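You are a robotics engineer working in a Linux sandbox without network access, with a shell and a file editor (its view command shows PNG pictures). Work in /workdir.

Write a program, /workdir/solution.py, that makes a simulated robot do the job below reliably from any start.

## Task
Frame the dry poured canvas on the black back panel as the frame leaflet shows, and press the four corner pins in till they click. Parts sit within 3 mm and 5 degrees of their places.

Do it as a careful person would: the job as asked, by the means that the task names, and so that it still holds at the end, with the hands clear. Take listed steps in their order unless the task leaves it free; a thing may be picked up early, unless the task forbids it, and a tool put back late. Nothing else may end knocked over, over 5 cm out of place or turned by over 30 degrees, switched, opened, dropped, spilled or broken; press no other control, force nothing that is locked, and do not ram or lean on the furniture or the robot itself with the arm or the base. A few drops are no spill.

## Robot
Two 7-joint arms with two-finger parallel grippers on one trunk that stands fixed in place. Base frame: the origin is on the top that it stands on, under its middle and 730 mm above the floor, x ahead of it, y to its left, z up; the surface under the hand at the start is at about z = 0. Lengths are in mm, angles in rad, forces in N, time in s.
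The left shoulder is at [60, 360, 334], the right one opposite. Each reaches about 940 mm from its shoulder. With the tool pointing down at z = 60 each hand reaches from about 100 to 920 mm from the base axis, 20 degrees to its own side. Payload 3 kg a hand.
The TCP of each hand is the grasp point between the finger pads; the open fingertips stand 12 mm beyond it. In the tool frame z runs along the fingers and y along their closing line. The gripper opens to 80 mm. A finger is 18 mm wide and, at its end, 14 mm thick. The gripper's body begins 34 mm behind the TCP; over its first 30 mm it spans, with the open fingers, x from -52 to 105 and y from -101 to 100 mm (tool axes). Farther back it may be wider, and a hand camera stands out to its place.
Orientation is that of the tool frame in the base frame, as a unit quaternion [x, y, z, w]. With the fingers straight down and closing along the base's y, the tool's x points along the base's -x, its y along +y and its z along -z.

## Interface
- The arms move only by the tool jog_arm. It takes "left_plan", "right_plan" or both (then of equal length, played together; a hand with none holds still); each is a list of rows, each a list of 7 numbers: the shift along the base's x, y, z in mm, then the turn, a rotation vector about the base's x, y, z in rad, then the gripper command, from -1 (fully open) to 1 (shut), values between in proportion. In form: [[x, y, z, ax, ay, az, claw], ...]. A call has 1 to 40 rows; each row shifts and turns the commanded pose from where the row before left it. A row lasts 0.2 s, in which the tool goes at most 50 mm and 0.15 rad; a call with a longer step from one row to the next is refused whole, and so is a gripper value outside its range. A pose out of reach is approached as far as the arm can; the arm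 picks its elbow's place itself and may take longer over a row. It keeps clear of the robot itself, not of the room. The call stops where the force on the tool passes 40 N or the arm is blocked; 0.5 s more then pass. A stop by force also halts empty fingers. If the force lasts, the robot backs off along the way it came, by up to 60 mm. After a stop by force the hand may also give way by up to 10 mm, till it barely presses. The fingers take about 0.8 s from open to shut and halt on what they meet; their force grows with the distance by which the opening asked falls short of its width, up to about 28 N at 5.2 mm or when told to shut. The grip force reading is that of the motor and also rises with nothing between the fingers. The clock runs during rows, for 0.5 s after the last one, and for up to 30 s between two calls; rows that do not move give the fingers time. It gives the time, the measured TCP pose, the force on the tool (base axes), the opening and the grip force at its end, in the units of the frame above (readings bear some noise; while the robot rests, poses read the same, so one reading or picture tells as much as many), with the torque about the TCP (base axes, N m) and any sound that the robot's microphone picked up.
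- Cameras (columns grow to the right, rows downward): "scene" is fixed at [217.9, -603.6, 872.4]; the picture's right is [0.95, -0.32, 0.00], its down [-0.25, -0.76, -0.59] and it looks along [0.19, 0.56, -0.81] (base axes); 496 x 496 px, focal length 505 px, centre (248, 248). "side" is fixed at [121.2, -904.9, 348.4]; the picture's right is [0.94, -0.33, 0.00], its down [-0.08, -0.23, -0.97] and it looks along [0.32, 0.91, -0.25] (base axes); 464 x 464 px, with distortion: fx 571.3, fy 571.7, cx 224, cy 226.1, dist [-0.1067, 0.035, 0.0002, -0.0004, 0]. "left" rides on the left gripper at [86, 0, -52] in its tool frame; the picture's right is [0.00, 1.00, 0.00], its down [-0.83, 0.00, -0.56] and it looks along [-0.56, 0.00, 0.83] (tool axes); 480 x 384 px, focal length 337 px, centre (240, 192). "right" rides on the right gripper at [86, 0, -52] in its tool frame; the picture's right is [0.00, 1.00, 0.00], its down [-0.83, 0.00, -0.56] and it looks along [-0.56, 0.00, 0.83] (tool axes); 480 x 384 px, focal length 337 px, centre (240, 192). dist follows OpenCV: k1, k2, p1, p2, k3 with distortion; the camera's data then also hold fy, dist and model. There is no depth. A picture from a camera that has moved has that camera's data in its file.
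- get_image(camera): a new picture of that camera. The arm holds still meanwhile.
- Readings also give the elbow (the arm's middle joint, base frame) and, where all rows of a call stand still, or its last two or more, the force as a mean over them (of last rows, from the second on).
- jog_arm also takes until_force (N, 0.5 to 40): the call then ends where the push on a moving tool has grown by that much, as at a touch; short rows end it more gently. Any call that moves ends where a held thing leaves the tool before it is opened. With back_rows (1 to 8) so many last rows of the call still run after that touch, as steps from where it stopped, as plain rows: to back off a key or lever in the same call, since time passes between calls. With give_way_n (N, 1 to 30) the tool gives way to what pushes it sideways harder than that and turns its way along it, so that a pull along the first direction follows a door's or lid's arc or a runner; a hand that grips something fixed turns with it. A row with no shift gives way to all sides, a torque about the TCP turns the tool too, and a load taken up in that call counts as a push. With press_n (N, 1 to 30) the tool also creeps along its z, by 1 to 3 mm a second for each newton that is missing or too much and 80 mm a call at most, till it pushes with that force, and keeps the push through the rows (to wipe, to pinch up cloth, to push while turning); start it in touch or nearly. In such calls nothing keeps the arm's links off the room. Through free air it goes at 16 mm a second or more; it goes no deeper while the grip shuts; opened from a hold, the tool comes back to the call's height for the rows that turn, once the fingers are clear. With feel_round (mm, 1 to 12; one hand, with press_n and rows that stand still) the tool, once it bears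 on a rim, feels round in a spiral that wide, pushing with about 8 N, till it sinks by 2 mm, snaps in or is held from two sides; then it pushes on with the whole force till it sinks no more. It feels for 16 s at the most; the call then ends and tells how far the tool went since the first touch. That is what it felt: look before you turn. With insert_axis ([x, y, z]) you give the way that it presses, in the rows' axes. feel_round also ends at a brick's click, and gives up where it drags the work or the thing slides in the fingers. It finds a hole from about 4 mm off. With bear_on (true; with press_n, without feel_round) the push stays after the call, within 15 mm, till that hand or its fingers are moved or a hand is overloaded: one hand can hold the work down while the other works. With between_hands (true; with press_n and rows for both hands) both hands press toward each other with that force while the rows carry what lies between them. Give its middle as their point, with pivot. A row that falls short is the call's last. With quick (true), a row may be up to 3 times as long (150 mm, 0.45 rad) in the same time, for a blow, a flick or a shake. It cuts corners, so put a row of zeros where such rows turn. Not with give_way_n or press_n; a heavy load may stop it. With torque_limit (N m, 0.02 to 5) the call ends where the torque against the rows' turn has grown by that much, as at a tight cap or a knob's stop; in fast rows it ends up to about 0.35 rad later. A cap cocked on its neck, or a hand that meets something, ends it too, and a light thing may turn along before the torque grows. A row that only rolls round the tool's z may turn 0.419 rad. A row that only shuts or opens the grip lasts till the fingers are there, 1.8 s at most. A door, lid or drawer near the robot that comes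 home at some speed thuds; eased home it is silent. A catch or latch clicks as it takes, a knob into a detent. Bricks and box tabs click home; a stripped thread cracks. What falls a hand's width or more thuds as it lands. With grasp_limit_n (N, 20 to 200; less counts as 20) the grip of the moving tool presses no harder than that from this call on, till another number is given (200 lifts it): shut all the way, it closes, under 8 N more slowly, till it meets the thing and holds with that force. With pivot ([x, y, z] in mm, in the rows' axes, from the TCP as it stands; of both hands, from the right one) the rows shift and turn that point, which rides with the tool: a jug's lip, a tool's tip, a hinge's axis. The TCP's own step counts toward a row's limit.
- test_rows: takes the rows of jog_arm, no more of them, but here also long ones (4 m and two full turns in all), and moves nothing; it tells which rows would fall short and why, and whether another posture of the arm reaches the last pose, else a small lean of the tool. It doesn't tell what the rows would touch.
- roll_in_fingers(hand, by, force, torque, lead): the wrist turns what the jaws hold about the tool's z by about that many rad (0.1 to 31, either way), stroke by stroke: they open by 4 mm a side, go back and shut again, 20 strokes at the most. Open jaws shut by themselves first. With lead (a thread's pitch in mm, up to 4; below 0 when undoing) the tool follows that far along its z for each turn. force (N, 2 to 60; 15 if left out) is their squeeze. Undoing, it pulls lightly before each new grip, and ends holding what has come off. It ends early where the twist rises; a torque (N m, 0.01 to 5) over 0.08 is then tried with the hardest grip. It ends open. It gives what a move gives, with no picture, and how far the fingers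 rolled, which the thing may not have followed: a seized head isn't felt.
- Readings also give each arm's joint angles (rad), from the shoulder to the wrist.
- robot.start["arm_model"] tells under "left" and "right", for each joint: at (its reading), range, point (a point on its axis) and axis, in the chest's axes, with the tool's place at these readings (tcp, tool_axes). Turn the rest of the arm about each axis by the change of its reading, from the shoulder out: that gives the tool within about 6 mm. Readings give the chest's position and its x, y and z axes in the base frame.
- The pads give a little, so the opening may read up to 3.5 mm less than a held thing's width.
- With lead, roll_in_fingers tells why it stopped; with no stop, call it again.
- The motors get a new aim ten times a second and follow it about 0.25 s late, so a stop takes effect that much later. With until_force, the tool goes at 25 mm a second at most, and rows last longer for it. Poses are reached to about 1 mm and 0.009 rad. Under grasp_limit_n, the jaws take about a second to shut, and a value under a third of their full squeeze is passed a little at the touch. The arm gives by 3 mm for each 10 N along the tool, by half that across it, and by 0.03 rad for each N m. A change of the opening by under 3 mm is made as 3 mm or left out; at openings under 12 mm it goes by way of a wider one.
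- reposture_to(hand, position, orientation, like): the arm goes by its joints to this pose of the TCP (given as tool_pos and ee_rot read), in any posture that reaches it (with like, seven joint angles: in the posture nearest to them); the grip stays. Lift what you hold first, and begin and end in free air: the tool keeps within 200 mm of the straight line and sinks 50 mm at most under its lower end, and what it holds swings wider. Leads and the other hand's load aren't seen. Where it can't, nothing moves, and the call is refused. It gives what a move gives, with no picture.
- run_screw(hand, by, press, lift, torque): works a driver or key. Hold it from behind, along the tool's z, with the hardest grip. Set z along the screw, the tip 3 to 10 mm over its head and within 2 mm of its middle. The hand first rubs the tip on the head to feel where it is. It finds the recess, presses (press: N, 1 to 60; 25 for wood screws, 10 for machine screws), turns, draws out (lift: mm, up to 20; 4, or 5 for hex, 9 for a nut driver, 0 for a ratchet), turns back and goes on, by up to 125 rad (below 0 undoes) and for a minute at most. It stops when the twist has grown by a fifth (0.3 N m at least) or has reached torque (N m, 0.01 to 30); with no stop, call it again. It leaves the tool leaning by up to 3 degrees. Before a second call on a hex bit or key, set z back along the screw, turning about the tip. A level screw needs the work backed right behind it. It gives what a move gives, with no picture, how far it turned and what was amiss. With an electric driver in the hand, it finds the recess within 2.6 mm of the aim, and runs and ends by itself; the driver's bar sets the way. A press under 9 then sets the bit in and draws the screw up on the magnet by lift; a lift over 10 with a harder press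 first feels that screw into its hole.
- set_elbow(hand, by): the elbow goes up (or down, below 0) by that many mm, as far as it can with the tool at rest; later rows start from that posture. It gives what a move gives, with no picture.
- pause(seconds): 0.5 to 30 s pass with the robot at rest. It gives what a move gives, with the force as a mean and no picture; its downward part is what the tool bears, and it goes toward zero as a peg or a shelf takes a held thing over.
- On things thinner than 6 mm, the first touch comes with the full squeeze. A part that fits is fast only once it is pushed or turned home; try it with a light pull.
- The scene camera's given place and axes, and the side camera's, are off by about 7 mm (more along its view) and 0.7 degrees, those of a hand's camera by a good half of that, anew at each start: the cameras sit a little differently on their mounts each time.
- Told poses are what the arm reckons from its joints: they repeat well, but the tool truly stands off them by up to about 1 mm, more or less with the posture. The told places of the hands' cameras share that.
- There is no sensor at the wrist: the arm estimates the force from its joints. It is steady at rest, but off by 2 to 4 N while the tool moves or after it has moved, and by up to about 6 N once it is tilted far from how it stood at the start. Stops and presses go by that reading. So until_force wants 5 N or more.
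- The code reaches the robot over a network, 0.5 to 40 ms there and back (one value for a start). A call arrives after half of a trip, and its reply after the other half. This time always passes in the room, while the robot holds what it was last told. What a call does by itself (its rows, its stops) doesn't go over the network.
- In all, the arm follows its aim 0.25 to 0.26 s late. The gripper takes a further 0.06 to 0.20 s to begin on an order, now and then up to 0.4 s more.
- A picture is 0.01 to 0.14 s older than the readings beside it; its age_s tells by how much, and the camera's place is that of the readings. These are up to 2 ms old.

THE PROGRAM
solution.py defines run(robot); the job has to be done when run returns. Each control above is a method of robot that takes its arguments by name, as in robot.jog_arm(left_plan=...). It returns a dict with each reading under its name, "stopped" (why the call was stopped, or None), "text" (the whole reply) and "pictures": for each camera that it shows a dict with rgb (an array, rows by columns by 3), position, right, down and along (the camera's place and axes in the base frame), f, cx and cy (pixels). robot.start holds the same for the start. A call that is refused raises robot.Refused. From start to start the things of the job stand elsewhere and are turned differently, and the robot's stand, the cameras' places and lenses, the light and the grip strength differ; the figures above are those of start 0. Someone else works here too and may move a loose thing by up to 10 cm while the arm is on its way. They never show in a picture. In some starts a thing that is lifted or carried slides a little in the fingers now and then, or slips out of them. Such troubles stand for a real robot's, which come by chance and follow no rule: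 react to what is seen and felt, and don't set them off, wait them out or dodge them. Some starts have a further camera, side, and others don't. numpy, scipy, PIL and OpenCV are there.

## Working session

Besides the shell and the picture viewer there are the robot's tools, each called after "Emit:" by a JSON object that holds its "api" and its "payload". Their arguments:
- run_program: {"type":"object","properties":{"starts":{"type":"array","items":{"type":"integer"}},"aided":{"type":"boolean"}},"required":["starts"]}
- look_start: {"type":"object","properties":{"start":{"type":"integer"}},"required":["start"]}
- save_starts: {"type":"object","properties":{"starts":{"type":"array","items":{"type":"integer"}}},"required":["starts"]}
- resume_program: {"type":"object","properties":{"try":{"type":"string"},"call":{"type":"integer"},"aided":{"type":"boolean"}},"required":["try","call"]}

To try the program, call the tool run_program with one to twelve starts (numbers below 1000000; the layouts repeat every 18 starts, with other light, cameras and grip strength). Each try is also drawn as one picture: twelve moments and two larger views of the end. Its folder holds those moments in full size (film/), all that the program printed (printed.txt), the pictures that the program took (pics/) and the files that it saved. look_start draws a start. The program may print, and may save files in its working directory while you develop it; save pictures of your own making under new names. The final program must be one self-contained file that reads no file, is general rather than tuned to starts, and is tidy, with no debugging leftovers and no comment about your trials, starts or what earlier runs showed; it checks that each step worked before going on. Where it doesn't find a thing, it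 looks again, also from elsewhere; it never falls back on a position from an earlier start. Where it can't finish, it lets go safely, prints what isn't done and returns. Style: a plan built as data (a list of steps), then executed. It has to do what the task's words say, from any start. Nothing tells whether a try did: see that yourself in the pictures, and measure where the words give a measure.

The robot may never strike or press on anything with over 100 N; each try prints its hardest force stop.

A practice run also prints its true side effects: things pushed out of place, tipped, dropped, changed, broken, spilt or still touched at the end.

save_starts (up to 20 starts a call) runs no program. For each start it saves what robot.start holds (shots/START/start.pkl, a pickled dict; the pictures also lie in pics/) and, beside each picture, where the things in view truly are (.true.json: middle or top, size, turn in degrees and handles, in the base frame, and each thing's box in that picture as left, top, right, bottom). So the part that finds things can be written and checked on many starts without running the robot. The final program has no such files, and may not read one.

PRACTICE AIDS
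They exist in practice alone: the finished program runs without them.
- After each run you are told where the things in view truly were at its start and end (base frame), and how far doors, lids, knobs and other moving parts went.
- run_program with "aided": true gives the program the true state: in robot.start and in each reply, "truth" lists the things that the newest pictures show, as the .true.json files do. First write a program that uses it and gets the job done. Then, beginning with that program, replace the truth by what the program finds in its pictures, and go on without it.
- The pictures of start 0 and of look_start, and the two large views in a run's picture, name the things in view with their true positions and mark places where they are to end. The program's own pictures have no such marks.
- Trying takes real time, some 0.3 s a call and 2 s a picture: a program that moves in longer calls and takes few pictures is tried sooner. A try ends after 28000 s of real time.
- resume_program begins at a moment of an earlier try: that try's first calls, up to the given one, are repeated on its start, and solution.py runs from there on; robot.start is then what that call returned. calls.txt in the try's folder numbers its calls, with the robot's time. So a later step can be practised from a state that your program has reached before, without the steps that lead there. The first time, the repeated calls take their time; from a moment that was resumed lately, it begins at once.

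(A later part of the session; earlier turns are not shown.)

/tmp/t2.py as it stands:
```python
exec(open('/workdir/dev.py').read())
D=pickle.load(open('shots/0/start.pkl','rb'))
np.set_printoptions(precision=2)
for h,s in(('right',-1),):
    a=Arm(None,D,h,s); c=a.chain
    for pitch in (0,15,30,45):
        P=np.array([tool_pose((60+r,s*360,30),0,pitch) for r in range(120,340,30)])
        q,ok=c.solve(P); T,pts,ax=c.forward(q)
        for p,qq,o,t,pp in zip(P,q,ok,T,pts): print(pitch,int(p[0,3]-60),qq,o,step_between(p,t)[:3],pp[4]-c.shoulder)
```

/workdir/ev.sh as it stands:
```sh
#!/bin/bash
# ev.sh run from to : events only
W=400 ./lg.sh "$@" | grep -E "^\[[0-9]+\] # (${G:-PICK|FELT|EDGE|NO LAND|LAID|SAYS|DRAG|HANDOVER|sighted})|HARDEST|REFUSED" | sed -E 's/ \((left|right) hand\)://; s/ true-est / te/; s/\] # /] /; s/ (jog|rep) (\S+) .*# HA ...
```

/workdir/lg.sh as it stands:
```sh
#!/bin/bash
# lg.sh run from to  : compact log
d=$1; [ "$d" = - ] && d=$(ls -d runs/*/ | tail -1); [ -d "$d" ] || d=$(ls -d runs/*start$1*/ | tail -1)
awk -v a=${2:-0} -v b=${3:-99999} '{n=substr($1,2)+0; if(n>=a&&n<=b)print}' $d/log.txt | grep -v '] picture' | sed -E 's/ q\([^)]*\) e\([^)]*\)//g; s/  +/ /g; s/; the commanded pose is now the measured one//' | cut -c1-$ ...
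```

Emit:
{"api": "run_program", "payload": {"starts": [397,404,409,413,398,406], "aided": true}}

```text
start 397: the program ran to its end; ended at 1151 s after 800 calls; force stops 0; side effects: none; picture: runs/043_start397/film.png
truly, at the start (base frame, mm): canvas spacer middle [293.0, -332.0, 25.0], turned -90.0 degrees; canvas spacer middle [198.0, -288.0, 23.0], turned 34.0 degrees; dry poured canvas middle [413.0, -332.0, 51.0], turned -90.0 degrees; lower frame rail middle [419.0, 104.0, 29.0], turned -15.0 degrees; upper frame rail middle [353.0, 171.0, 29.0], turned 0.0 degrees; lower frame rail middle [421.0, 249.0, 29.0], turned 3.0 degrees; upper frame rail middle [353.0, 287.0, 29.0], turned 0.0 degrees; corner pin middle [195.0, -38.0, 12.0], turned 177.0 degrees; corner pin middle [477.0, -188.0, 17.0], turned 60.0 degrees; corner pin middle [181.0, -425.0, 6.0], turned 65.0 degrees; corner pin middle [369.0, -234.0, 17.0], turned -106.0 degrees; frame leaflet middle [645.0, -95.0, 133.0], turned -92.0 degrees; folded purple paint shirt middle [339.0, -557.0, 31.0], turned -89.0 degrees; folded teal paint shirt middle [338.0, -565.0, 10.0], turned -91.0 degrees; framing board middle [353.0, -52.0, 28.0], turned -90.0 degrees
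truly, at the end (base frame, mm): canvas spacer middle [393.0, -52.0, 34.0], turned -90.0 degrees; canvas spacer middle [315.0, -52.0, 34.0], turned 90.0 degrees; dry poured canvas middle [353.0, -53.0, 46.0], turned -90.0 degrees; lower frame rail middle [444.0, -52.0, 38.0], turned 90.0 degrees; upper frame rail middle [354.0, 38.0, 38.0], turned 0.0 degrees; lower frame rail middle [264.0, -52.0, 38.0], turned -90.0 degrees; upper frame rail middle [354.0, -142.0, 38.0], turned -180.0 degrees; corner pin middle [264.0, 38.0, 39.0], turned 45.0 degrees; corner pin middle [444.0, 38.0, 40.0], turned 48.0 degrees; corner pin middle [264.0, -142.0, 39.0], turned -121.0 degrees; corner pin middle [444.0, -142.0, 40.0], turned -44.0 degrees
The canvas is framed.

start 404: the program ran to its end; ended at 1099 s after 793 calls; force stops 0; side effects: none; picture: runs/043_start404/film.png
truly, at the start (base frame, mm): canvas spacer middle [177.0, -216.0, 10.0], turned 96.0 degrees; canvas spacer middle [238.0, -232.0, 25.0], turned -90.0 degrees; dry poured canvas middle [413.0, -232.0, 51.0], turned -90.0 degrees; lower frame rail middle [353.0, 213.0, 29.0], turned 0.0 degrees; upper frame rail middle [353.0, 271.0, 29.0], turned 0.0 degrees; lower frame rail middle [421.0, 322.0, 29.0], turned 3.0 degrees; upper frame rail middle [332.0, 387.0, 29.0], turned -4.0 degrees; corner pin middle [203.0, 177.0, 13.0], turned -39.0 degrees; corner pin middle [234.0, 29.0, 17.0], turned -21.0 degrees; corner pin middle [157.0, -124.0, 5.0], turned -136.0 degrees; corner pin middle [196.0, -27.0, 12.0], turned 150.0 degrees; frame leaflet middle [637.0, 8.0, 133.0], turned -90.0 degrees; back panel middle [353.0, 48.0, 21.0], turned -90.0 degrees
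truly, at the end (base frame, mm): canvas spacer middle [391.0, 48.0, 34.0], turned 91.0 degrees; canvas spacer middle [314.0, 48.0, 34.0], turned -89.0 degrees; dry poured canvas middle [353.0, 47.0, 46.0], turned -89.0 degrees; lower frame rail middle [263.0, 47.0, 38.0], turned -89.0 degrees; upper frame rail middle [351.0, 138.0, 38.0], turned 1.0 degrees; lower frame rail middle [443.0, 49.0, 38.0], turned 91.0 degrees; upper frame rail middle [354.0, -42.0, 38.0], turned -179.0 degrees; corner pin middle [441.0, 139.0, 39.0], turned -137.0 degrees; corner pin middle [264.0, -43.0, 40.0], turned -30.0 degrees; corner pin middle [444.0, -41.0, 40.0], turned 180.0 degrees; corner pin middle [261.0, 137.0, 40.0], turned 15.0 degrees
The canvas is framed.

start 409: the program ran to its end; ended at 1036 s after 758 calls; force stops 0; side effects: none; picture: runs/043_start409/film.png
truly, at the start (base frame, mm): canvas spacer middle [293.0, -282.0, 25.0], turned -90.0 degrees; canvas spacer middle [212.0, -299.0, 25.0], turned -92.0 degrees; dry poured canvas middle [413.0, -282.0, 51.0], turned -90.0 degrees; lower frame rail middle [353.0, 163.0, 29.0], turned 0.0 degrees; upper frame rail middle [353.0, 221.0, 29.0], turned 0.0 degrees; lower frame rail middle [353.0, 279.0, 29.0], turned 0.0 degrees; upper frame rail middle [318.0, 375.0, 29.0], turned -1.0 degrees; corner pin middle [266.0, 127.0, 17.0], turned -68.0 degrees; corner pin middle [201.0, 74.0, 13.0], turned -152.0 degrees; corner pin middle [511.0, 14.0, 5.0], turned -44.0 degrees; corner pin middle [447.0, -123.0, 17.0], turned -39.0 degrees; frame leaflet middle [643.0, 26.0, 133.0], turned -91.0 degrees; framing board middle [353.0, -2.0, 28.0], turned -90.0 degrees; back panel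 middle [353.0, -2.0, 21.0], turned -90.0 degrees; folded purple paint shirt middle [339.0, -507.0, 31.0], turned -89.0 degrees; folded teal paint shirt middle [338.0, -515.0, 10.0], turned -91.0 degrees
truly, at the end (base frame, mm): canvas spacer middle [392.0, -2.0, 34.0], turned -91.0 degrees; canvas spacer middle [314.0, -2.0, 34.0], turned 89.0 degrees; dry poured canvas middle [352.0, -3.0, 46.0], turned -90.0 degrees; lower frame rail middle [263.0, -1.0, 38.0], turned -91.0 degrees; upper frame rail middle [354.0, 88.0, 38.0], turned -1.0 degrees; lower frame rail middle [443.0, -3.0, 38.0], turned 89.0 degrees; upper frame rail middle [352.0, -92.0, 38.0], turned -1.0 degrees; corner pin middle [442.0, -93.0, 40.0], turned -91.0 degrees; corner pin middle [264.0, 90.0, 40.0], turned 43.0 degrees; corner pin middle [262.0, -90.0, 39.0], turned -30.0 degrees; corner pin middle [444.0, 87.0, 40.0], turned 30.0 degrees
The canvas is framed.

start 413: the program ran to its end; ended at 1216 s after 887 calls; force stops 0; side effects: none; picture: runs/043_start413/film.png
truly, at the start (base frame, mm): canvas spacer middle [242.0, -340.0, 25.0], turned 77.0 degrees; canvas spacer middle [188.0, -332.0, 25.0], turned -90.0 degrees; dry poured canvas middle [363.0, -332.0, 51.0], turned -90.0 degrees; lower frame rail middle [364.0, 86.0, 29.0], turned 179.0 degrees; upper frame rail middle [234.0, 135.0, 29.0], turned -4.0 degrees; lower frame rail middle [263.0, 216.0, 29.0], turned -4.0 degrees; upper frame rail middle [355.0, 293.0, 29.0], turned -175.0 degrees; corner pin middle [196.0, -186.0, 17.0], turned 169.0 degrees; corner pin middle [161.0, -47.0, 16.0], turned 173.0 degrees; corner pin middle [297.0, -190.0, 17.0], turned -109.0 degrees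; corner pin middle [176.0, -107.0, 17.0], turned -103.0 degrees; frame leaflet middle [586.0, -25.0, 133.0], turned -89.0 degrees; folded purple paint shirt middle [289.0, -557.0, 31.0], turned -89.0 degrees; folded teal paint shirt middle [288.0, -565.0, 10.0], turned -91.0 degrees; back panel middle [303.0, -52.0, 21.0], turned -90.0 degrees; framing board middle [303.0, -52.0, 28.0], turned -90.0 degrees
truly, at the end (base frame, mm): canvas spacer middle [341.0, -52.0, 34.0], turned 90.0 degrees; canvas spacer middle [264.0, -52.0, 34.0], turned 90.0 degrees; dry poured canvas middle [303.0, -52.0, 46.0], turned -91.0 degrees; lower frame rail middle [392.0, -52.0, 38.0], turned 90.0 degrees; upper frame rail middle [302.0, -142.0, 38.0], turned 0.0 degrees; lower frame rail middle [212.0, -51.0, 38.0], turned 90.0 degrees; upper frame rail middle [303.0, 38.0, 38.0], turned 180.0 degrees; corner pin middle [392.0, -142.0, 40.0], turned -59.0 degrees; corner pin middle [393.0, 38.0, 40.0], turned -76.0 degrees; corner pin middle [213.0, 39.0, 39.0], turned -75.0 degrees; corner pin middle [212.0, -141.0, 40.0], turned 89.0 degrees
The canvas is framed.

start 398: the program ran to its end; ended at 1370 s after 969 calls; force stops 0; side effects: none; picture: runs/043_start398/film.png
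truly, at the start (base frame, mm): canvas spacer middle [294.0, -271.0, 25.0], turned 1.0 degrees; canvas spacer middle [141.0, -98.0, 21.0], turned -112.0 degrees; dry poured canvas middle [363.0, -182.0, 51.0], turned -90.0 degrees; lower frame rail middle [261.0, 281.0, 29.0], turned 180.0 degrees; upper frame rail middle [303.0, 321.0, 29.0], turned 0.0 degrees; lower frame rail middle [303.0, 379.0, 29.0], turned 0.0 degrees; upper frame rail middle [366.0, 441.0, 29.0], turned 12.0 degrees; corner pin middle [444.0, 74.0, 18.0], turned 29.0 degrees; corner pin middle [456.0, 0.0, 13.0], turned 25.0 degrees; corner pin middle [445.0, 45.0, 16.0], turned 20.0 degrees; corner pin middle [151.0, -244.0, 13.0], turned -172.0 degrees; frame leaflet middle [597.0, 98.0, 133.0], turned -90.0 degrees; back panel middle [303.0, 98.0, 21.0], turned -90.0 degrees; framing board middle [303.0, 98.0, 28.0], turned -90.0 degrees
truly, at the end (base frame, mm): canvas spacer middle [341.0, 98.0, 34.0], turned -90.0 degrees; canvas spacer middle [263.0, 98.0, 34.0], turned 90.0 degrees; dry poured canvas middle [304.0, 98.0, 46.0], turned -90.0 degrees; lower frame rail middle [212.0, 98.0, 38.0], turned 90.0 degrees; upper frame rail middle [302.0, 188.0, 38.0], turned 0.0 degrees; lower frame rail middle [392.0, 98.0, 38.0], turned 90.0 degrees; upper frame rail middle [302.0, 8.0, 38.0], turned 0.0 degrees; corner pin middle [212.0, 8.0, 39.0], turned -89.0 degrees; corner pin middle [392.0, 8.0, 40.0], turned 74.0 degrees; corner pin middle [392.0, 188.0, 40.0], turned 121.0 degrees; corner pin middle [212.0, 188.0, 39.0], turned 47.0 degrees
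The canvas is framed.

start 406: the program ran to its end; ended at 1290 s after 932 calls; force stops 0; side effects: none; picture: runs/043_start406/film.png
truly, at the start (base frame, mm): canvas spacer middle [243.0, -182.0, 25.0], turned -90.0 degrees; canvas spacer middle [164.0, -152.0, 25.0], turned 65.0 degrees; dry poured canvas middle [363.0, -182.0, 51.0], turned -90.0 degrees; lower frame rail middle [303.0, 263.0, 29.0], turned 0.0 degrees; upper frame rail middle [303.0, 321.0, 29.0], turned 0.0 degrees; lower frame rail middle [303.0, 379.0, 29.0], turned 0.0 degrees; upper frame rail middle [303.0, 437.0, 29.0], turned 0.0 degrees; corner pin middle [290.0, -37.0, 17.0], turned -57.0 degrees; corner pin middle [182.0, -276.0, 16.0], turned -9.0 degrees; corner pin middle [446.0, 155.0, 17.0], turned 45.0 degrees; corner pin middle [463.0, 176.0, 5.0], turned -16.0 degrees; frame leaflet middle [592.0, 105.0, 133.0], turned -93.0 degrees; back panel middle [303.0, 98.0, 21.0], turned -90.0 degrees; framing board middle [303.0, 98.0, 28.0], turned -90.0 degrees
truly, at the end (base frame, mm): canvas spacer middle [341.0, 98.0, 34.0], turned -90.0 degrees; canvas spacer middle [263.0, 98.0, 34.0], turned 90.0 degrees; dry poured canvas middle [302.0, 97.0, 46.0], turned -90.0 degrees; lower frame rail middle [392.0, 98.0, 38.0], turned 90.0 degrees; upper frame rail middle [302.0, 9.0, 38.0], turned 0.0 degrees; lower frame rail middle [212.0, 99.0, 38.0], turned -90.0 degrees; upper frame rail middle [302.0, 189.0, 38.0], turned 0.0 degrees; corner pin middle [393.0, 188.0, 40.0], turned 15.0 degrees; corner pin middle [392.0, 8.0, 40.0], turned -45.0 degrees; corner pin middle [212.0, 9.0, 39.0], turned 58.0 degrees; corner pin middle [213.0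, 189.0, 39.0], turned 160.0 degrees
The canvas is framed.
```

```bash
cd /workdir; for s in 397 404 409 413 398 406; do echo == $s; G='SAYS|DRAG (slide|stroke|swept F|no)|NO LAND|END|FELT.*False|EDGE None|HANDOVER' W=140 ./ev.sh $s | grep -v REFUSED; done
```

```text
== 397
[306] DRAG stroke right way [ -1. 181.] ends [[144.0, -455.0, 0.0], [340.0, -454.0, 43.0]]
[383] SAYS Trying again: the fingers missed the pin.
[400] SAYS Trying again: the left arm stopped short (out of reach).
[799] SAYS The canvas is framed.
[799] END cpu 215 real 964
== 404
[76] SAYS Trying again: the spacer has been moved.
[175] HANDOVER True
[791] SAYS The canvas is framed.
[791] END cpu 208 real 951
== 409
[472] DRAG slide drag upper rail [-36.4 377. 28.6] [ 42. -16.] left [ 51.4 383.8 45.9] z [-0.1 0.3 -0.9] y [1. 0.3 0. ]
[503] SAYS Trying again: the left arm stopped short (stopped the held thing left the tool).
[756] SAYS The canvas is framed.
[756] END cpu 191 real 860
== 413
[85] DRAG slide drag spacer [-114.2 -280.1 24.4] [-25. 71.] left [-114. -213.5 24.7] z [-0. -0. -1.] y [ 0.7 -0.7 0. ]
[155] DRAG slide drag spacer [ -60.2 -287.8 24.5] [-5. 45.] left [ -60. -249.6 37. ] z [-0.3 0.1 -0.9] y [0.3 1. 0. ]
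[678] SAYS Trying again: the left arm stopped short (stopped in row 4 the held thing left the tool).
[777] SAYS Trying again: the left arm stopped short (stopped the held thing left the tool).
[883] SAYS The canvas is framed.
[883] END cpu 237 real 1042
== 398
[132] NO LANDING
[165] SAYS Trying again: the left arm stopped short (stopped in row 4 the held thing left the tool).
[384] SAYS Trying again: the left arm stopped short (stopped the held thing left the tool).
[398] DRAG stroke left way [ -0. 117.] ends [[294.0, -270.0, 46.0], [99.0, -270.0, 0.0]]
[718] SAYS Trying again: the left arm stopped short (stopped in row 4 the held thing left the tool).
[969] SAYS The canvas is framed.
[969] END cpu 253 real 1146
== 406
[227] SAYS Trying again: the fingers missed the pin.
[329] DRAG swept False
[331] DRAG slide shove pin [-116.9 -375.5 15.3] [35. 29.] left [-140.5 -370.9 23.8] z [-0.3 -0.3 -0.9] y [ 0.6 -0.8 0. ]
[930] SAYS The canvas is framed.
[930] END cpu 253 real 1085
```

```bash
cd /workdir; ls; wc -l src/*.py; cat mk.sh
```

```text
dev.py
dry.py
ev.sh
exp
explore_head.py
lg.sh
lq.sh
mk.sh
montage.py
old
pics
py
runs
shots
show.py
solution.py
src
start0
v
worlds
   116 src/a_geometry.py
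   348 src/b_vision.py
   138 src/c_model.py
   187 src/d_find.py
   240 src/e_arm.py
   153 src/f_room.py
   158 src/g_shop.py
   207 src/h_grips.py
   624 src/i_skills.py
   212 src/k_job.py
  2383 total
#!/bin/bash
# mk.sh [exp file] [run dir, call]  -> solution.py ; with run dir and call, embeds the state kept there
cat src/[a-y]_*.py exp/rec.py > solution.py
if [ -n "$2" ]; then python3 - "$2" "$3" >> solution.py <<'P'
import pickle,sys,glob,base64,zlib,os
d=sys.argv[1]; d=d if os.path.isdir(d) else sorted(glob.glob(f'runs/{d}_*'))[-1]
s=pickle.load(open(d+'/states.pkl','rb'))[int(sys.argv[2])]
print('import base64,zlib\nRESUME=pickle.loads(zlib.decompress(base64.b64decode(%r)))'%base64.b64encode(zlib.compress(pickle.dumps(s))))
P
fi
[ -n "$LAST" ] && echo "LAST=$LAST" >> solution.py
cat "${1:-exp/t2.py}" >> solution.py
```

```bash
cd /workdir; cat src/a_geometry.py src/b_vision.py src/c_model.py
```

```text
import collections
import contextlib
import itertools
import math

import cv2
import numpy as np
from scipy.linalg import block_diag
from scipy.spatial.transform import Rotation

# ---------------------------------------------------------------------------------------------
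# Geometry. Poses are 4 x 4 matrices, lengths are in mm and named angles in degrees.
# ---------------------------------------------------------------------------------------------

UP = np.array([0.0, 0.0, 1.0])


def unit(v):
    return v / np.maximum(np.linalg.norm(v, axis=-1, keepdims=True), 1e-9)


def ramp(x, low, high):
    """0 at low and 1 at high."""
    return np.clip((x - low) / (high - low), 0, 1)


def wrapped(degrees):
    return (degrees + 180) % 360 - 180


def pose(rotation=np.eye(3), place=(0, 0, 0)):
    T = np.eye(4)
    T[:3, :3], T[:3, 3] = rotation, place
    return T


def shift(x=0.0, y=0.0, z=0.0):
    return pose(place=(x, y, z))


def turn(axis, degrees):
    c, s = math.cos(math.radians(degrees)), math.sin(math.radians(degrees))
    i, j = {"x": (1, 2), "y": (2, 0), "z": (0, 1)}[axis]
    T = np.eye(4)
    T[i, i], T[i, j], T[j, i], T[j, j] = c, -s, s, c
    return T


def twist(v):
    """The pose of a shift v[:3] and a rotation vector v[3:]."""
    return pose(cv2.Rodrigues(np.array(v[3:], float))[0], v[:3])


def untwist(T):
    return np.r_[T[:3, 3], Rotation.from_matrix(T[:3, :3]).as_rotvec()]


def inverse(T):
    return pose(T[:3, :3].T, -T[:3, :3].T @ T[:3, 3])


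def apply(T, points):
    return np.asarray(points, float) @ T[:3, :3].T + T[:3, 3]


def step_between(A, B):
    """The shift and the rotation vector, in base axes, that lead from pose A to pose B."""
    return np.r_[B[:3, 3] - A[:3, 3], Rotation.from_matrix(B[:3, :3] @ A[:3, :3].T).as_rotvec()]


def stepped(A, step):
    return pose(twist(step)[:3, :3] @ A[:3, :3], A[:3, 3] + step[:3])


def heading(v):
    return math.degrees(math.atan2(v[1], v[0]))


def angle_between(a, b):
    return math.degrees(math.acos(np.clip(unit(a) @ unit(b), -1, 1)))


def box(x, y, z, T=np.eye(4)):
    """A box, given by its ranges in the frame T, as (pose of its middle, half sizes)."""
    ranges = np.array([x, y, z], float)
    return T @ shift(*ranges.mean(1)), abs(ranges[:, 1] - ranges[:, 0]) / 2


def beam(start, end, half):
    """A box of square section round the line between two points."""
    along = unit(end - start)
    across = unit(np.cross(along, UP) + 1e-6)
    return (pose(np.c_[across, np.cross(along, across), along], (start + end) / 2),
            half + math.dist(start, end) / 2 * UP)


def placed(T, boxes):
    return [(T @ B, half) for B, half in boxes]


def inside(points, boxes, margin=0.0):
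    return np.any([(abs(apply(inverse(B), points)) < half + margin).all(-1) for B, half in boxes], 0)


def hidden(eye, points, boxes, margin=0.0):
    """Which points lie behind or in one of the boxes, as seen from the eye."""
    if not len(boxes) or not len(points):
        return np.zeros(len(points), bool)
    B = np.array([b for b, _ in boxes])
    half = np.array([h for _, h in boxes])[:, None] + margin
    start = (eye - B[:, None, :3, 3]) @ B[:, :3, :3]
    ray = (points - eye) @ B[:, :3, :3]
    ray[abs(ray) < 1e-9] = 1e-9
    a, b = (-half - start) / ray, (half - start) / ray
    enter, leave = np.minimum(a, b).max(2), np.maximum(a, b).min(2)
    return ((enter < leave) & (enter < 1) & (leave > 0)).any(0)


# ---------------------------------------------------------------------------------------------
# Shapes, pictures, and the fit of a shape's outline to pictures.
# ---------------------------------------------------------------------------------------------

class Shape:
    """A rigid thing: the boxes it fills, its straight edges and its round pieces along z."""

    def __init__(self, name, boxes, colour=None, long_axis=0, rounding=0.3):
        self.name, self.boxes, self.colour = name, boxes, colour
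        self.long_axis, self.rounding = long_axis, rounding
        self.edges, self.lathes, self.rings = np.zeros((0, 4, 3)), [], []
        corners = np.array([apply(B, s * half) for B, half in boxes for s in (-1, 1)])
        self.size = np.ptp(corners, axis=0)
        self.core = np.concatenate([apply(B, lattice(np.maximum(half - 3, 0), max(half) / 5))
                                    for B, half in boxes])
        self.skin = skin(boxes, max(8, max(self.size) / 25))

    def add_edge(self, start, way, normal_a, normal_b, spacing):
        length = np.linalg.norm(way)
        if length > 5:
            shares = np.linspace(1.5, length - 1.5, max(2, int(length / spacing))) / length
            rows = [(start + s * way, way / length, normal_a, normal_b) for s in shares]
            self.edges = np.concatenate([self.edges, rows])

    def add_prism(self, outline, half_width, y=0.0, spacing=4.0):
        """Adds an anticlockwise (x, z) outline that is drawn out along y."""
        corners = np.array([(x, y, z) for x, z in outline], float)
        ways = np.roll(corners, -1, 0) - corners
        normals = unit(ways[:, [2, 1, 0]] * [1, 0, -1])
        side = np.array([0, 1.0, 0])
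        for k, corner in enumerate(corners):
            for s in (-side, side):
                self.add_edge(corner + half_width * s, ways[k], normals[k], s, spacing)
            if ways[k] @ normals[k - 1] < 0:
                self.add_edge(corner - half_width * side, 2 * half_width * side, normals[k - 1],
                              normals[k], spacing if half_width > 20 else spacing / 2)
        return self

    def add_blocks(self, boxes, spacing=4.0):
        for B, (a, b, c) in boxes:
            x, y, z = B[:3, 3]
            self.add_prism([(x - a, z - c), (x + a, z - c), (x + a, z + c), (x - a, z + c)], b, y, spacing)
        return self

    def outline(self, eye):
        """Points on the edges that face the eye, and the edges' directions, in the own frame."""
        at, way, normal_a, normal_b = self.edges.transpose(1, 0, 2)
        sight = unit(eye - at)
        seen = np.maximum((sight * normal_a).sum(1), (sight * normal_b).sum(1)) > 0.03
        pieces = [(at[seen], way[seen])]
        pieces += [piece for lathe in self.lathes for piece in lathe_outline(eye, *lathe)]
        for centre, radius, facing in self.rings:
            if unit(eye - centre)[2] * facing > 0.4:
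                out, along = circle(12)
                pieces.append((centre + radius * out, along))
        at, way = (np.concatenate(column) for column in zip(*pieces))
        seen = ~hidden(eye, at, self.boxes, -self.rounding)
        return at[seen], way[seen]


def lattice(half, spacing):
    """Points that fill a box about the origin."""
    lines = [np.linspace(-h, h, math.ceil(2 * h / spacing) + 1) for h in half]
    return np.stack(np.meshgrid(*lines), -1).reshape(-1, len(half))


def skin(boxes, spacing):
    """Points on the faces of the boxes."""
    clouds = []
    for B, half in boxes:
        points = lattice(half, spacing)
        clouds.append(apply(B, points[(abs(points) > half - 1e-6).any(1)]))
    return np.concatenate(clouds)


def circle(count):
    a = np.arange(count) * 2 * np.pi / count
    return np.c_[np.cos(a), np.sin(a), 0 * a], np.c_[-np.sin(a), np.cos(a), 0 * a]


def lathe_outline(eye, foot, profile, spacing=1.5):
    """The outline of a round piece, given from below as (radius, height) pairs."""
    eye = eye - foot
    away, bearing = math.hypot(eye[0], eye[1]), math.atan2(eye[1], eye[0])
    profile = np.array(profile, float)
    ways = np.diff(profile, axis=0)
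    normals = unit(ways[:, ::-1] * [1, -1])
    for (r, z), way, normal in zip(profile, ways, normals):
        length = np.linalg.norm(way)
        if normal[0] > 0.5 and length > 1.5:
            cosine = (normal[0] * r + normal[1] * (z - eye[2])) / (normal[0] * max(away, 1e-6))
            if abs(cosine) < 0.98:
                count = max(2, int(length / spacing))
                radius, height = (np.outer((np.arange(count) + 0.5) / count, way) + (r, z)).T
                for a in (bearing - math.acos(cosine), bearing + math.acos(cosine)):
                    out = np.array([math.cos(a), math.sin(a), 0])
                    yield (foot + np.outer(radius, out) + np.outer(height, UP),
                           np.tile((way[0] * out + way[1] * UP) / length, (count, 1)))
    for k in range(1, len(ways)):
        r, z = profile[k]
        if ways[k] @ normals[k - 1] < 0:
            out, along = circle(max(12, int(2 * np.pi * r / spacing)))
            sight = unit(eye - r * out - z * UP)
            before, after = ((sight * (n[0] * out + n[1] * UP)).sum(1) for n in normals[k - 1:k + 1])
            rim = before * after < 0
            yield foot + r * out[rim] + z * UP, along[rim]


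def tints(rgb):
    """The logarithms of red and of blue over green."""
    return np.log((rgb[..., [0, 2]] + 3) / (rgb[..., 1:2] + 3))


# Each colour is told by its tints, taken against those of the wooden board, and its lightness.

def white(red, blue, light):
    return ramp(np.hypot(red + 0.09, (blue - 0.2) / 2), 0.09, 0.05) * ramp(light, 0.3, 0.5)


def brown(red, blue, light):
    return ramp(red + 0.45 * blue, 0.03, 0.08) * ramp(blue, 0.25, 0.15) * ramp(light, 0.05, 0.12)


def brass(red, blue, light):
    return ramp(red + 0.45 * blue, -0.025, -0.08) * ramp(red, -0.06, -0.01) * ramp(light, 0.05, 0.12)


def painted(red, blue, light):
    return np.maximum(ramp(blue, 0.3, 0.45), ramp(red, -0.18, -0.28)) * ramp(light, 0.1, 0.2)


def black(red, blue, light):
    return ramp(light, 0.75, 0.55)


class View:
    """A picture with the pose of its camera (x right, y down, z along the view)."""

    def __init__(self, picture, lens, blinds):
        self.rgb = np.asarray(picture["rgb"])[..., :3].astype(np.float32)
        self.smooth = cv2.GaussianBlur(self.rgb, (0, 0), 0.7)
        axes = np.array([picture["right"], picture["down"], picture["along"]], float).T
        self.told = pose(Rotation.from_matrix(axes).as_matrix(), picture["position"])
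        self.f, self.centre = picture["f"], np.array([picture["cx"], picture["cy"]]) - 0.5
        self.size = np.array(self.rgb.shape[1::-1])
        self.lens, self.blinds, self.layers = lens, list(blinds), {}

    @property
    def camera(self):
        return self.told @ self.lens.error

    @property
    def eye(self):
        return self.camera[:3, 3]

    def mask(self, colour):
        """How surely each pixel has that colour."""
        if colour not in self.layers:
            red, blue = np.moveaxis(tints(self.smooth) - self.lens.board_tints, -1, 0)
            grey = self.smooth.mean(2)
            self.layers[colour] = colour(red, blue, grey / np.percentile(grey, 70)).astype(np.float32)
        return self.layers[colour]

    def slopes(self, colour):
        """The picture's gradients. Brass shines, so its edges are taken from its yellowness."""
        key = "yellowness" if colour is brass else "rgb"
        if key not in self.layers:
            image = self.smooth
            if colour is brass:
                yellowness = np.clip(1 - (image[..., 2] + 4) / (image[..., 0] + 4), 0, 0.8)
                image = np.dstack([200 * yellowness, 0.3 * image.mean(2), 20 * self.mask(brass)])
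            self.layers[key] = [cv2.Scharr(image, -1, dx, 1 - dx, scale=1 / 32) for dx in (1, 0)]
        return self.layers[key]

    def project(self, points):
        local = apply(inverse(self.camera), points)
        return self.f * local[..., :2] / np.maximum(local[..., 2:], 1) + self.centre

    def shows(self, points, boxes=()):
        pixels = self.project(points)
        seen = ((pixels >= 3) & (pixels <= self.size - 4)).all(1)
        seen[seen] = ~hidden(self.eye, points[seen], self.blinds + list(boxes))
        return seen

    def drawn(self, shape, T, boxes=()):
        """The visible outline of a shape at pose T: points, their pixels and normals in the
        picture, and which of them lie on lengthwise edges."""
        at, way = shape.outline(apply(inverse(T), self.eye))
        at = apply(T, at)
        seen = self.shows(at, boxes)
        at, way = at[seen], way[seen]
        pixels = self.project(at)
        normals = unit(self.project(at + 0.1 * way @ T[:3, :3].T) - pixels)[:, ::-1] * [1, -1]
        return at, pixels, normals, abs(way[:, shape.long_axis]) > 0.99

    def nearest_edges(self, pixels, normals, reach, colour):
        """How far along each normal the best edge lies, in pixels, and how strong it is."""
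        steps = np.arange(-math.ceil(2 * reach) - 1, math.ceil(2 * reach) + 2) / 2
        alongs = normals[:, ::-1] * [1, -1]
        grid = (pixels[:, None, None] + steps[:, None, None] * normals[:, None, None]
                + np.array([-1.2, 0, 1.2])[:, None] * alongs[:, None, None]).reshape(len(pixels), -1, 2)
        gx, gy = (sampled(g, grid).reshape(len(pixels), -1, 3, 3).mean(2) for g in self.slopes(colour))
        nx, ny = normals.T[:, :, None, None]
        strength = np.linalg.norm(gx * nx + gy * ny, axis=2)
        skew = np.linalg.norm(gy * nx - gx * ny, axis=2)[:, 1:-1]
        low, mid, high = strength[:, :-2], strength[:, 1:-1], strength[:, 2:]
        clean = np.where((mid >= low) & (mid > high), np.maximum(mid - skew, 0), 0)
        best = (np.sqrt(clean) * np.exp(-0.5 * (steps[1:-1] / reach) ** 2)).argmax(1)
        low, mid, high, clean = (a[np.arange(len(pixels)), best] for a in (low, mid, high, clean))
        fine = (low - high) / np.minimum(low - 2 * mid + high, -1e-6) / 4
        return steps[1:-1][best] + np.clip(fine, -0.25, 0.25), clean

    def edge_equations(self, shape, T, reach, boxes=(), drift=(0, 0)):
        """Outline points, their pixels per mm of shift, their misfits with weights, their normals
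        and which of them lie on lengthwise edges, with the outline moved by drift pixels."""
        at, pixels, normals, lengthwise = self.drawn(shape, T, boxes)
        if not len(at):
            return at, at, np.zeros(0), np.zeros(0), normals, lengthwise
        misfit, strength = self.nearest_edges(pixels + drift, normals, reach, shape.colour)
        local = apply(inverse(self.camera), at)
        depth = local[:, 2:]
        slope = np.c_[normals, -(normals * local[:, :2]).sum(1, keepdims=True) / depth] * self.f / depth
        weight = ramp(strength, 1, 7) / (1 + (misfit / (0.3 * reach)) ** 2)
        return at, slope @ self.camera[:3, :3].T, misfit, weight, normals, lengthwise


def sampled(image, pixels):
    """An image's values at a grid of pixels."""
    return cv2.remap(image, pixels.astype(np.float32), None, cv2.INTER_LINEAR,
                     borderMode=cv2.BORDER_REPLICATE)


def motion_rows(at, slope, T):
    """Pixels per unit of a twist in the frame T."""
    local = slope @ T[:3, :3]
    return np.c_[local, np.cross(apply(inverse(T), at), local)]


def stiffness(spread):
    return 1 / (np.array(spread, float) * [1, 1, 1, *[np.pi / 180] * 3] + 1e-6) ** 2


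def colour_share(shape, T, views, boxes=()):
    """How much of a shape at pose T has its colour in the views, and how much of it they show."""
    core, values = apply(T, shape.core), []
    shown = np.zeros(len(core), bool)
    for view in views:
        seen = view.shows(core, boxes)
        shown |= seen
        if seen.any():
            values += list(sampled(view.mask(shape.colour), view.project(core[seen])[None])[0])
    return (float(np.mean(values)) if values else 0.0), float(shown.mean())


def footing(shape, T, floor):
    """How far a shape hovers over the floor (below 0: sinks into it), and the point that tells."""
    points = apply(T, shape.skin)
    over_low, over_high = (points[:, 2] - floor.under(points, margin) for margin in (-2, 2))
    k = over_low.argmin() if over_low.min() < 0 else over_high.argmin()
    return min(over_low.min(), max(over_high.min(), 0)), points[k]


def fit(shape, T, views, spread, boxes=(), reaches=(6, 4, 3, 2, 1.5), floor=None, anchors=()):
    """Moves a shape onto the edges in the views, and onto the floor if one is given; anchors are
    points of it that keep their distance from the eye. Spread is the doubt about T along its own
    axes, in mm and degrees; the views may disagree by a pixel or two. Gives a score from 0 to 1
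    for how well the views bear it out, and the pose."""
    first, drifts = T, np.zeros((len(views), 2))
    prior = np.r_[stiffness(spread), np.full(drifts.size, 5.0 if len(views) > 1 else 1e6)]
    for reach in reaches:
        found = [view.edge_equations(shape, T, reach, boxes, drift) for view, drift in zip(views, drifts)]
        at, slope, misfit, weight, normals, lengthwise = zip(*found)
        at, slope, misfit, weight, lengthwise = map(np.concatenate, (at, slope, misfit, weight, lengthwise))
        if len(at) < 12:
            return 0.0, T
        rows = np.c_[motion_rows(at, slope, T), block_diag(*normals)]
        normal = rows.T * weight @ rows + np.diag(prior)
        pull = rows.T @ (weight * misfit) - prior * np.r_[untwist(inverse(first) @ T), drifts.ravel()]
        ties = [(*footing(shape, T, floor), UP, 6)] if floor else []
        for anchor in anchors:
            point, sight = apply(T, anchor), unit(apply(first, anchor) - views[0].eye)
            ties.append((sight @ (point - apply(first, anchor)), point, sight, 150))
        for gap, point, way, strength in ties:
            (row,) = motion_rows(point[None], way[None], T)
            normal[:6, :6] += strength * np.outer(row, row)
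            pull[:6] -= strength * row * gap
        step = np.linalg.solve(normal, pull)
        T, drifts = T @ twist(step[:6]), drifts + step[6:].reshape(-1, 2)
    on_edge = (abs(misfit) < 1) & (weight > 0.08)
    score = math.sqrt(math.prod((on_edge[k].sum() + 1) / (k.sum() + 4) for k in (lengthwise, ~lengthwise)))
    if shape.colour:
        score *= ramp(colour_share(shape, T, views, boxes)[0], 0.1, 0.4 if shape.colour is painted else 0.75)
    if floor:
        score *= ramp(abs(footing(shape, T, floor)[0]), 10, 1.5)
    return float(score), T


def best_fit(guesses, views, spread, boxes=(), reaches=(8, 5, 3), floor=None):
    """Tries (shape, pose) guesses and refines the likeliest. Gives (score, pose, shape)."""
    tried = sorted(((*fit(shape, T, views, spread, boxes, reaches, floor), shape) for shape, T in guesses),
                   key=lambda t: -t[0])
    return max(((*fit(shape, T, views, spread, boxes, floor=floor), shape) for _, T, shape in tried[:3]),
               key=lambda t: t[0])


def rectangles(views, colour, size, z, cell, count, boxes=()):
    """Looks for level rectangles of one colour at about height z. Gives their poses, best first."""
    eyes = np.array([view.eye for view in views])
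    axes = np.array([view.camera[:3, 2] for view in views])
    aims = eyes[:, :2] + axes[:, :2] * (z - eyes[:, 2:]) / np.minimum(axes[:, 2:], -0.5)
    middle = (aims.min(0) + aims.max(0)) / 2
    half = int((np.linalg.norm(aims - middle, axis=1) + 0.85 * (eyes[:, 2] - z)).max() / cell)
    flat = lattice((half, half), 1).reshape(2 * half + 1, -1, 2) * cell + middle
    ground = np.dstack([flat, np.full(flat.shape[:2], z)])
    sums = np.zeros((*flat.shape[:2], 4), np.float32)
    for view in views:
        pixels = view.project(ground)
        coarse = view.shows(ground[::3, ::3].reshape(-1, 3), boxes).reshape(len(ground[::3]), -1)
        seen = np.kron(coarse, np.ones((3, 3), bool))[:len(flat), :len(flat)]
        image = sampled(view.smooth, pixels)
        gx, gy = (cv2.Scharr(image, -1, dx, 1 - dx, scale=1 / 32) for dx in (1, 0))
        energy = (gx * gx + gy * gy).sum(2) + 30
        sums += seen[..., None] * np.dstack([(gy * gy - gx * gx).sum(2) / energy, -2 * (gx * gy).sum(2) / energy,
                                             sampled(view.mask(colour), pixels), np.ones_like(energy)])
    features = sums[..., :3] / np.maximum(sums[..., 3:], 1)
    length, width = (int(s / cell / 2) for s in size)
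    best = np.zeros((*flat.shape[:2], 2), np.float32)
    for yaw in np.arange(0, 90 if length == width else 180, 500 / size[0]):
        spin = cv2.getRotationMatrix2D((half, half), yaw, 1)
        cosine, sine, filled = cv2.split(cv2.warpAffine(features, spin, features.shape[:2]))
        along = cosine * math.cos(math.radians(2 * yaw)) + sine * math.sin(math.radians(2 * yaw))
        sides = cv2.blur(cv2.dilate(np.maximum(along, 0), np.ones((3, 1))), (2 * length + 1, 1))
        ends = cv2.blur(cv2.dilate(np.maximum(-along, 0), np.ones((1, 5))), (1, 2 * width + 1))
        score = (np.sqrt(np.maximum(np.roll(sides, width, 0) * np.roll(sides, -width, 0), 0))
                 * (0.6 + np.roll(ends, length, 1) + np.roll(ends, -length, 1))
                 * cv2.blur(filled, (2 * length + 1, 2 * width - 1)) ** 2)
        score = cv2.warpAffine(score, spin, score.shape, flags=cv2.WARP_INVERSE_MAP)
        better = score > best[..., 0]
        best[better, 0], best[better, 1] = score[better], yaw
    found = []
    while len(found) < count and best[..., 0].max() > 0.03:
        peak = np.unravel_index(best[..., 0].argmax(), flat.shape[:2])
        found.append(shift(*ground[peak]) @ turn("z", best[peak][1]))
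        near = (abs(apply(inverse(found[-1]), ground)[..., :2]) < np.multiply(size, 0.3) + (0, 4)).all(2)
        best[near] = 0
    return found


# ---------------------------------------------------------------------------------------------
# The kit, the bench and the gripper. A part's frame lies in its middle. The bench's frame lies
# on the table under the middle of the back panel, with the pin holder towards -y.
# ---------------------------------------------------------------------------------------------

BOARD_TOP, PANEL_TOP, CANVAS_TOP, FRAME_TOP = 12.0, 21.0, 54.0, 55.0
PEG_HEIGHT = 9.0
BOTH = (-1, 1)


def make_spacer():
    spacer = Shape("spacer", [box((-74, 74), (-10, 10), (-12.5, 3.5)),
                              box((-49, 49), (-10, 10), (3.5, 12.5))], white)
    half = [(74, -12.5), (74, 3.5), (49, 3.5), (49, 9.5), (46, 12.5)]
    return spacer.add_prism(half + [(-x, z) for x, z in half[::-1]], 9.7)


def make_rail(name, side):
    """A rail whose tongues are its lower half (side -1) or its upper half (side 1)."""
    rail = Shape(name, [box((-100, 100), (-10, 10), (0, 17 * side)),
                        box((-79.5, 79.5), (-10, 10), (0, -17 * side))], brown)
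    half = [(79.5, -17 * side), (79.5, 0), (100, 0), (100, 17 * side)][::side]
    rail.rings = [(np.array([90.0 * s, 0, max(0, 17 * side)]), 3.6, 1) for s in BOTH]
    return rail.add_prism(half + [(-x, z) for x, z in half[::-1]], 10)


TIP, HEAD = -24.5 * UP, 20 * UP


def make_pin():
    pin = Shape("pin", [box((-7.5, 7.5), (-7.5, 7.5), (15.5, 24.5)), box((-3, 3), (-3, 3), (-24.5, 15.5))],
                brass, long_axis=2, rounding=2.3)
    pin.lathes = [(np.zeros(3), [(0, -24.5), (1.5, -24.5), (3, -21.5), (3, 15.5), (7.4, 15.5), (7.4, 23.3),
                                 (6.2, 24.5), (0, 24.5)])]
    pin.core = np.array([(0, 0, z) for z in range(-20, 15, 3)]
                        + [(x, y, 20) for x, y in lattice((3.5, 3.5), 3.5)], float)
    pin.skin = np.concatenate([r * circle(12)[0] + z * UP for r, z in
                               [(7.5, 24), (7.5, 15.5), (1.5, -24.5), *((3, z) for z in range(-21, 15, 4))]])
    return pin


def make_canvas():
    """The canvas, whose rounded edges make it look a little smaller than it is."""
    canvas = Shape("canvas", [box((-75, 75), (-75, 75), (-8.5, 8.5))], painted, rounding=3.2)
    return canvas.add_blocks([box((-74.7, 74.7), (-74.7, 74.7), (-8, 5.7))])


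PEGS = [(a * x, b * y) for x, y in ((40, 30), (90, 40), (40, 90)) for a in BOTH for b in BOTH]
CORNERS = [(90 * a, 90 * b) for a in BOTH for b in BOTH]


def make_slab():
    slab = [box((-100, 100), (-100, 100), (BOARD_TOP, PANEL_TOP))]
    return Shape("back panel", slab).add_blocks(slab)


def make_panel():
    panel = make_slab()
    peg = [(0, 0), (3.8, 0), (3.8, 6), (2.7, 9), (0, 9)]
    panel.lathes = [(np.array([x, y, PANEL_TOP]), peg) for x, y in PEGS]
    panel.rings = [(np.array([x, y, PANEL_TOP]), 3.5, 1) for x, y in CORNERS]
    return panel


LEAN = turn("y", -60)


def make_leaflet():
    """The leaning sheet with its three darkest drawings, in a frame at the middle of its foot."""
    leaflet = Shape("leaflet", [box((6, 308), (-210, 210), (-6, -0.5), LEAN),
                                box((152, 200), (-210, 210), (0, 265))], black, long_axis=1)
    drawings = [[(28, -196.5), (117.5, -196.5), (117.5, -106.5), (28, -106.5)],
                [(189.5, 195), (225, 161.5), (204, 105), (168, 138)],
                [(76.5, -7), (110, -41), (91, -96), (81, -96), (46, -62.5), (67, -7)]]
    drawings = [apply(LEAN, np.c_[corners, np.zeros(len(corners))]) for corners in drawings]
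    for corners in drawings:
        for start, end in zip(corners, np.roll(corners, -1, 0)):
            leaflet.add_edge(start, end - start, LEAN[:3, 2], LEAN[:3, 2], 5)
    leaflet.core = np.concatenate([c + share * (c.mean(0) - c) for c in drawings for share in (0.15, 0.6)])
    return leaflet


SPACER, PIN, CANVAS, LEAFLET = make_spacer(), make_pin(), make_canvas(), make_leaflet()
SLAB, PANEL = make_slab(), make_panel()
RAILS = LOWER_RAIL, UPPER_RAIL = make_rail("lower rail", -1), make_rail("upper rail", 1)

HOLDER = box((-87.5, 87.5), (-168, -147.6), (BOARD_TOP, 55))
BOARD = Shape("board", [box((-145, 145), (-380, 380), (0, BOARD_TOP)), HOLDER])
BOARD.add_blocks(BOARD.boxes, 8)
STOPS = [box((-40, 40), (100.2, 110.4), (BOARD_TOP, 19), turn("z", a)) for a in (0, 90, 180, 270)]
RESTS = [box((-14, 134), (y - 5, y + 5), (BOARD_TOP, 42)) for y in (-245, -314)]
FIXTURES = BOARD.boxes + PANEL.boxes + STOPS + RESTS
PEG_BOXES = [box((x - 4, x + 4), (y - 4, y + 4), (PANEL_TOP, 30)) for x, y in PEGS]
SOCKETS = [shift(x, -158, 39.5) for x in (-75, -25, 25, 75)] + [shift(x, y, 48) for x, y in CORNERS]
LAUNDRY = [box((-129, 101), (-610, -420), (0, 43)), box((-132, 182), (398, 642), (0, 51)),
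           box((-95, 145), (430, 625), (0, 70)), box((-95, 145), (490, 625), (0, 120))]
WALLS = [box((-500, 600), (645, 900), (0, 2000)), box((392, 700), (-1000, 900), (0, 2000))]
BEYOND_BOARD = [box((0, 308), (-500, 500), (-6, 0), shift(150) @ LEAN), box((300, 450), (-500, 500), (0, 265))]

# The robot's own stand: the mast in the base frame, and an arm's column from under its shoulder.
MAST = [box((-22, 22), (-22, 22), (0, 900)), box((-110, 76), (-32, 28), (0, 110)), box((-50, 50), (-50, 50), (0, 45))]
COLUMN = [box((-63, 63), (-26, 26), (0, 400), turn("z", a)) for a in range(0, 180, 45)]
COLUMN += [box((-150, 0), (-95, 95), (0, 20)), box((-150, 0), (-68, 68), (0, 130))]
# Round a column's foot, a ball of this radius and height has to stay free.
BALL_RADIUS, BALL_HEIGHT = 100.0, 80.0

# Where the leaflet puts each kind of part, in the bench's frame.
SEATS = {
    SPACER: [shift(40 * s, 0, 33.5) @ turn("z", 90) for s in BOTH],
    CANVAS: [shift(0, 0, 45.5)],
    LOWER_RAIL: [turn("z", a) @ shift(0, -90, 38) for a in (90, 270)],
    UPPER_RAIL: [turn("z", a) @ shift(0, -90, 38) for a in (0, 180)],
    PIN: [shift(x, y, 39.5) for x, y in CORNERS],
}

DOWN = turn("y", 180)
FINGERTIP, FULL_OPENING = 12.0, 80.0
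CAMERA_PLACE, CAMERA_LEAN = np.array([86.0, 0, -52]), 34.2
HAND_BOXES = [box((-23, 23), (-104, 104), (-60, -31)), box((-34, 34), (-104, 104), (-110, -60)),
              box((-56, -31), (-20, 20), (-86, -42)),
              box((-17, 17), (-17, 17), (-15, 15), shift(89.7, 0, -65.8) @ turn("y", 52)),
              box((25, 85), (-10, 10), (-98, -68)), box((-47, 47), (-47, 47), (-275, -108)),
              box((0, 75), (0, 75), (-150, -105))]


def finger_boxes(inside, outside):
    """The room that the fingers pass through between two openings."""
    return [b for s in BOTH for b in (
        box((-9, 9), (s * inside / 2, s * (outside / 2 + 14)), (-6, FINGERTIP)),
        box((-10.5, 10.5), (s * (inside / 2 + 3), s * (outside / 2 + 20)), (-14, -6)),
        box((-10.5, 10.5), (s * (inside / 2 + 6), s * (outside / 2 + 26)), (-34, -14)))]


def finger_blinds(T, opening):
    """What the fingers hide from their hand's camera."""
    return [box((-12, 12), (s * (opening / 2 - 1), s * (opening / 2 + 28)), (-40, 14), T) for s in BOTH]
```

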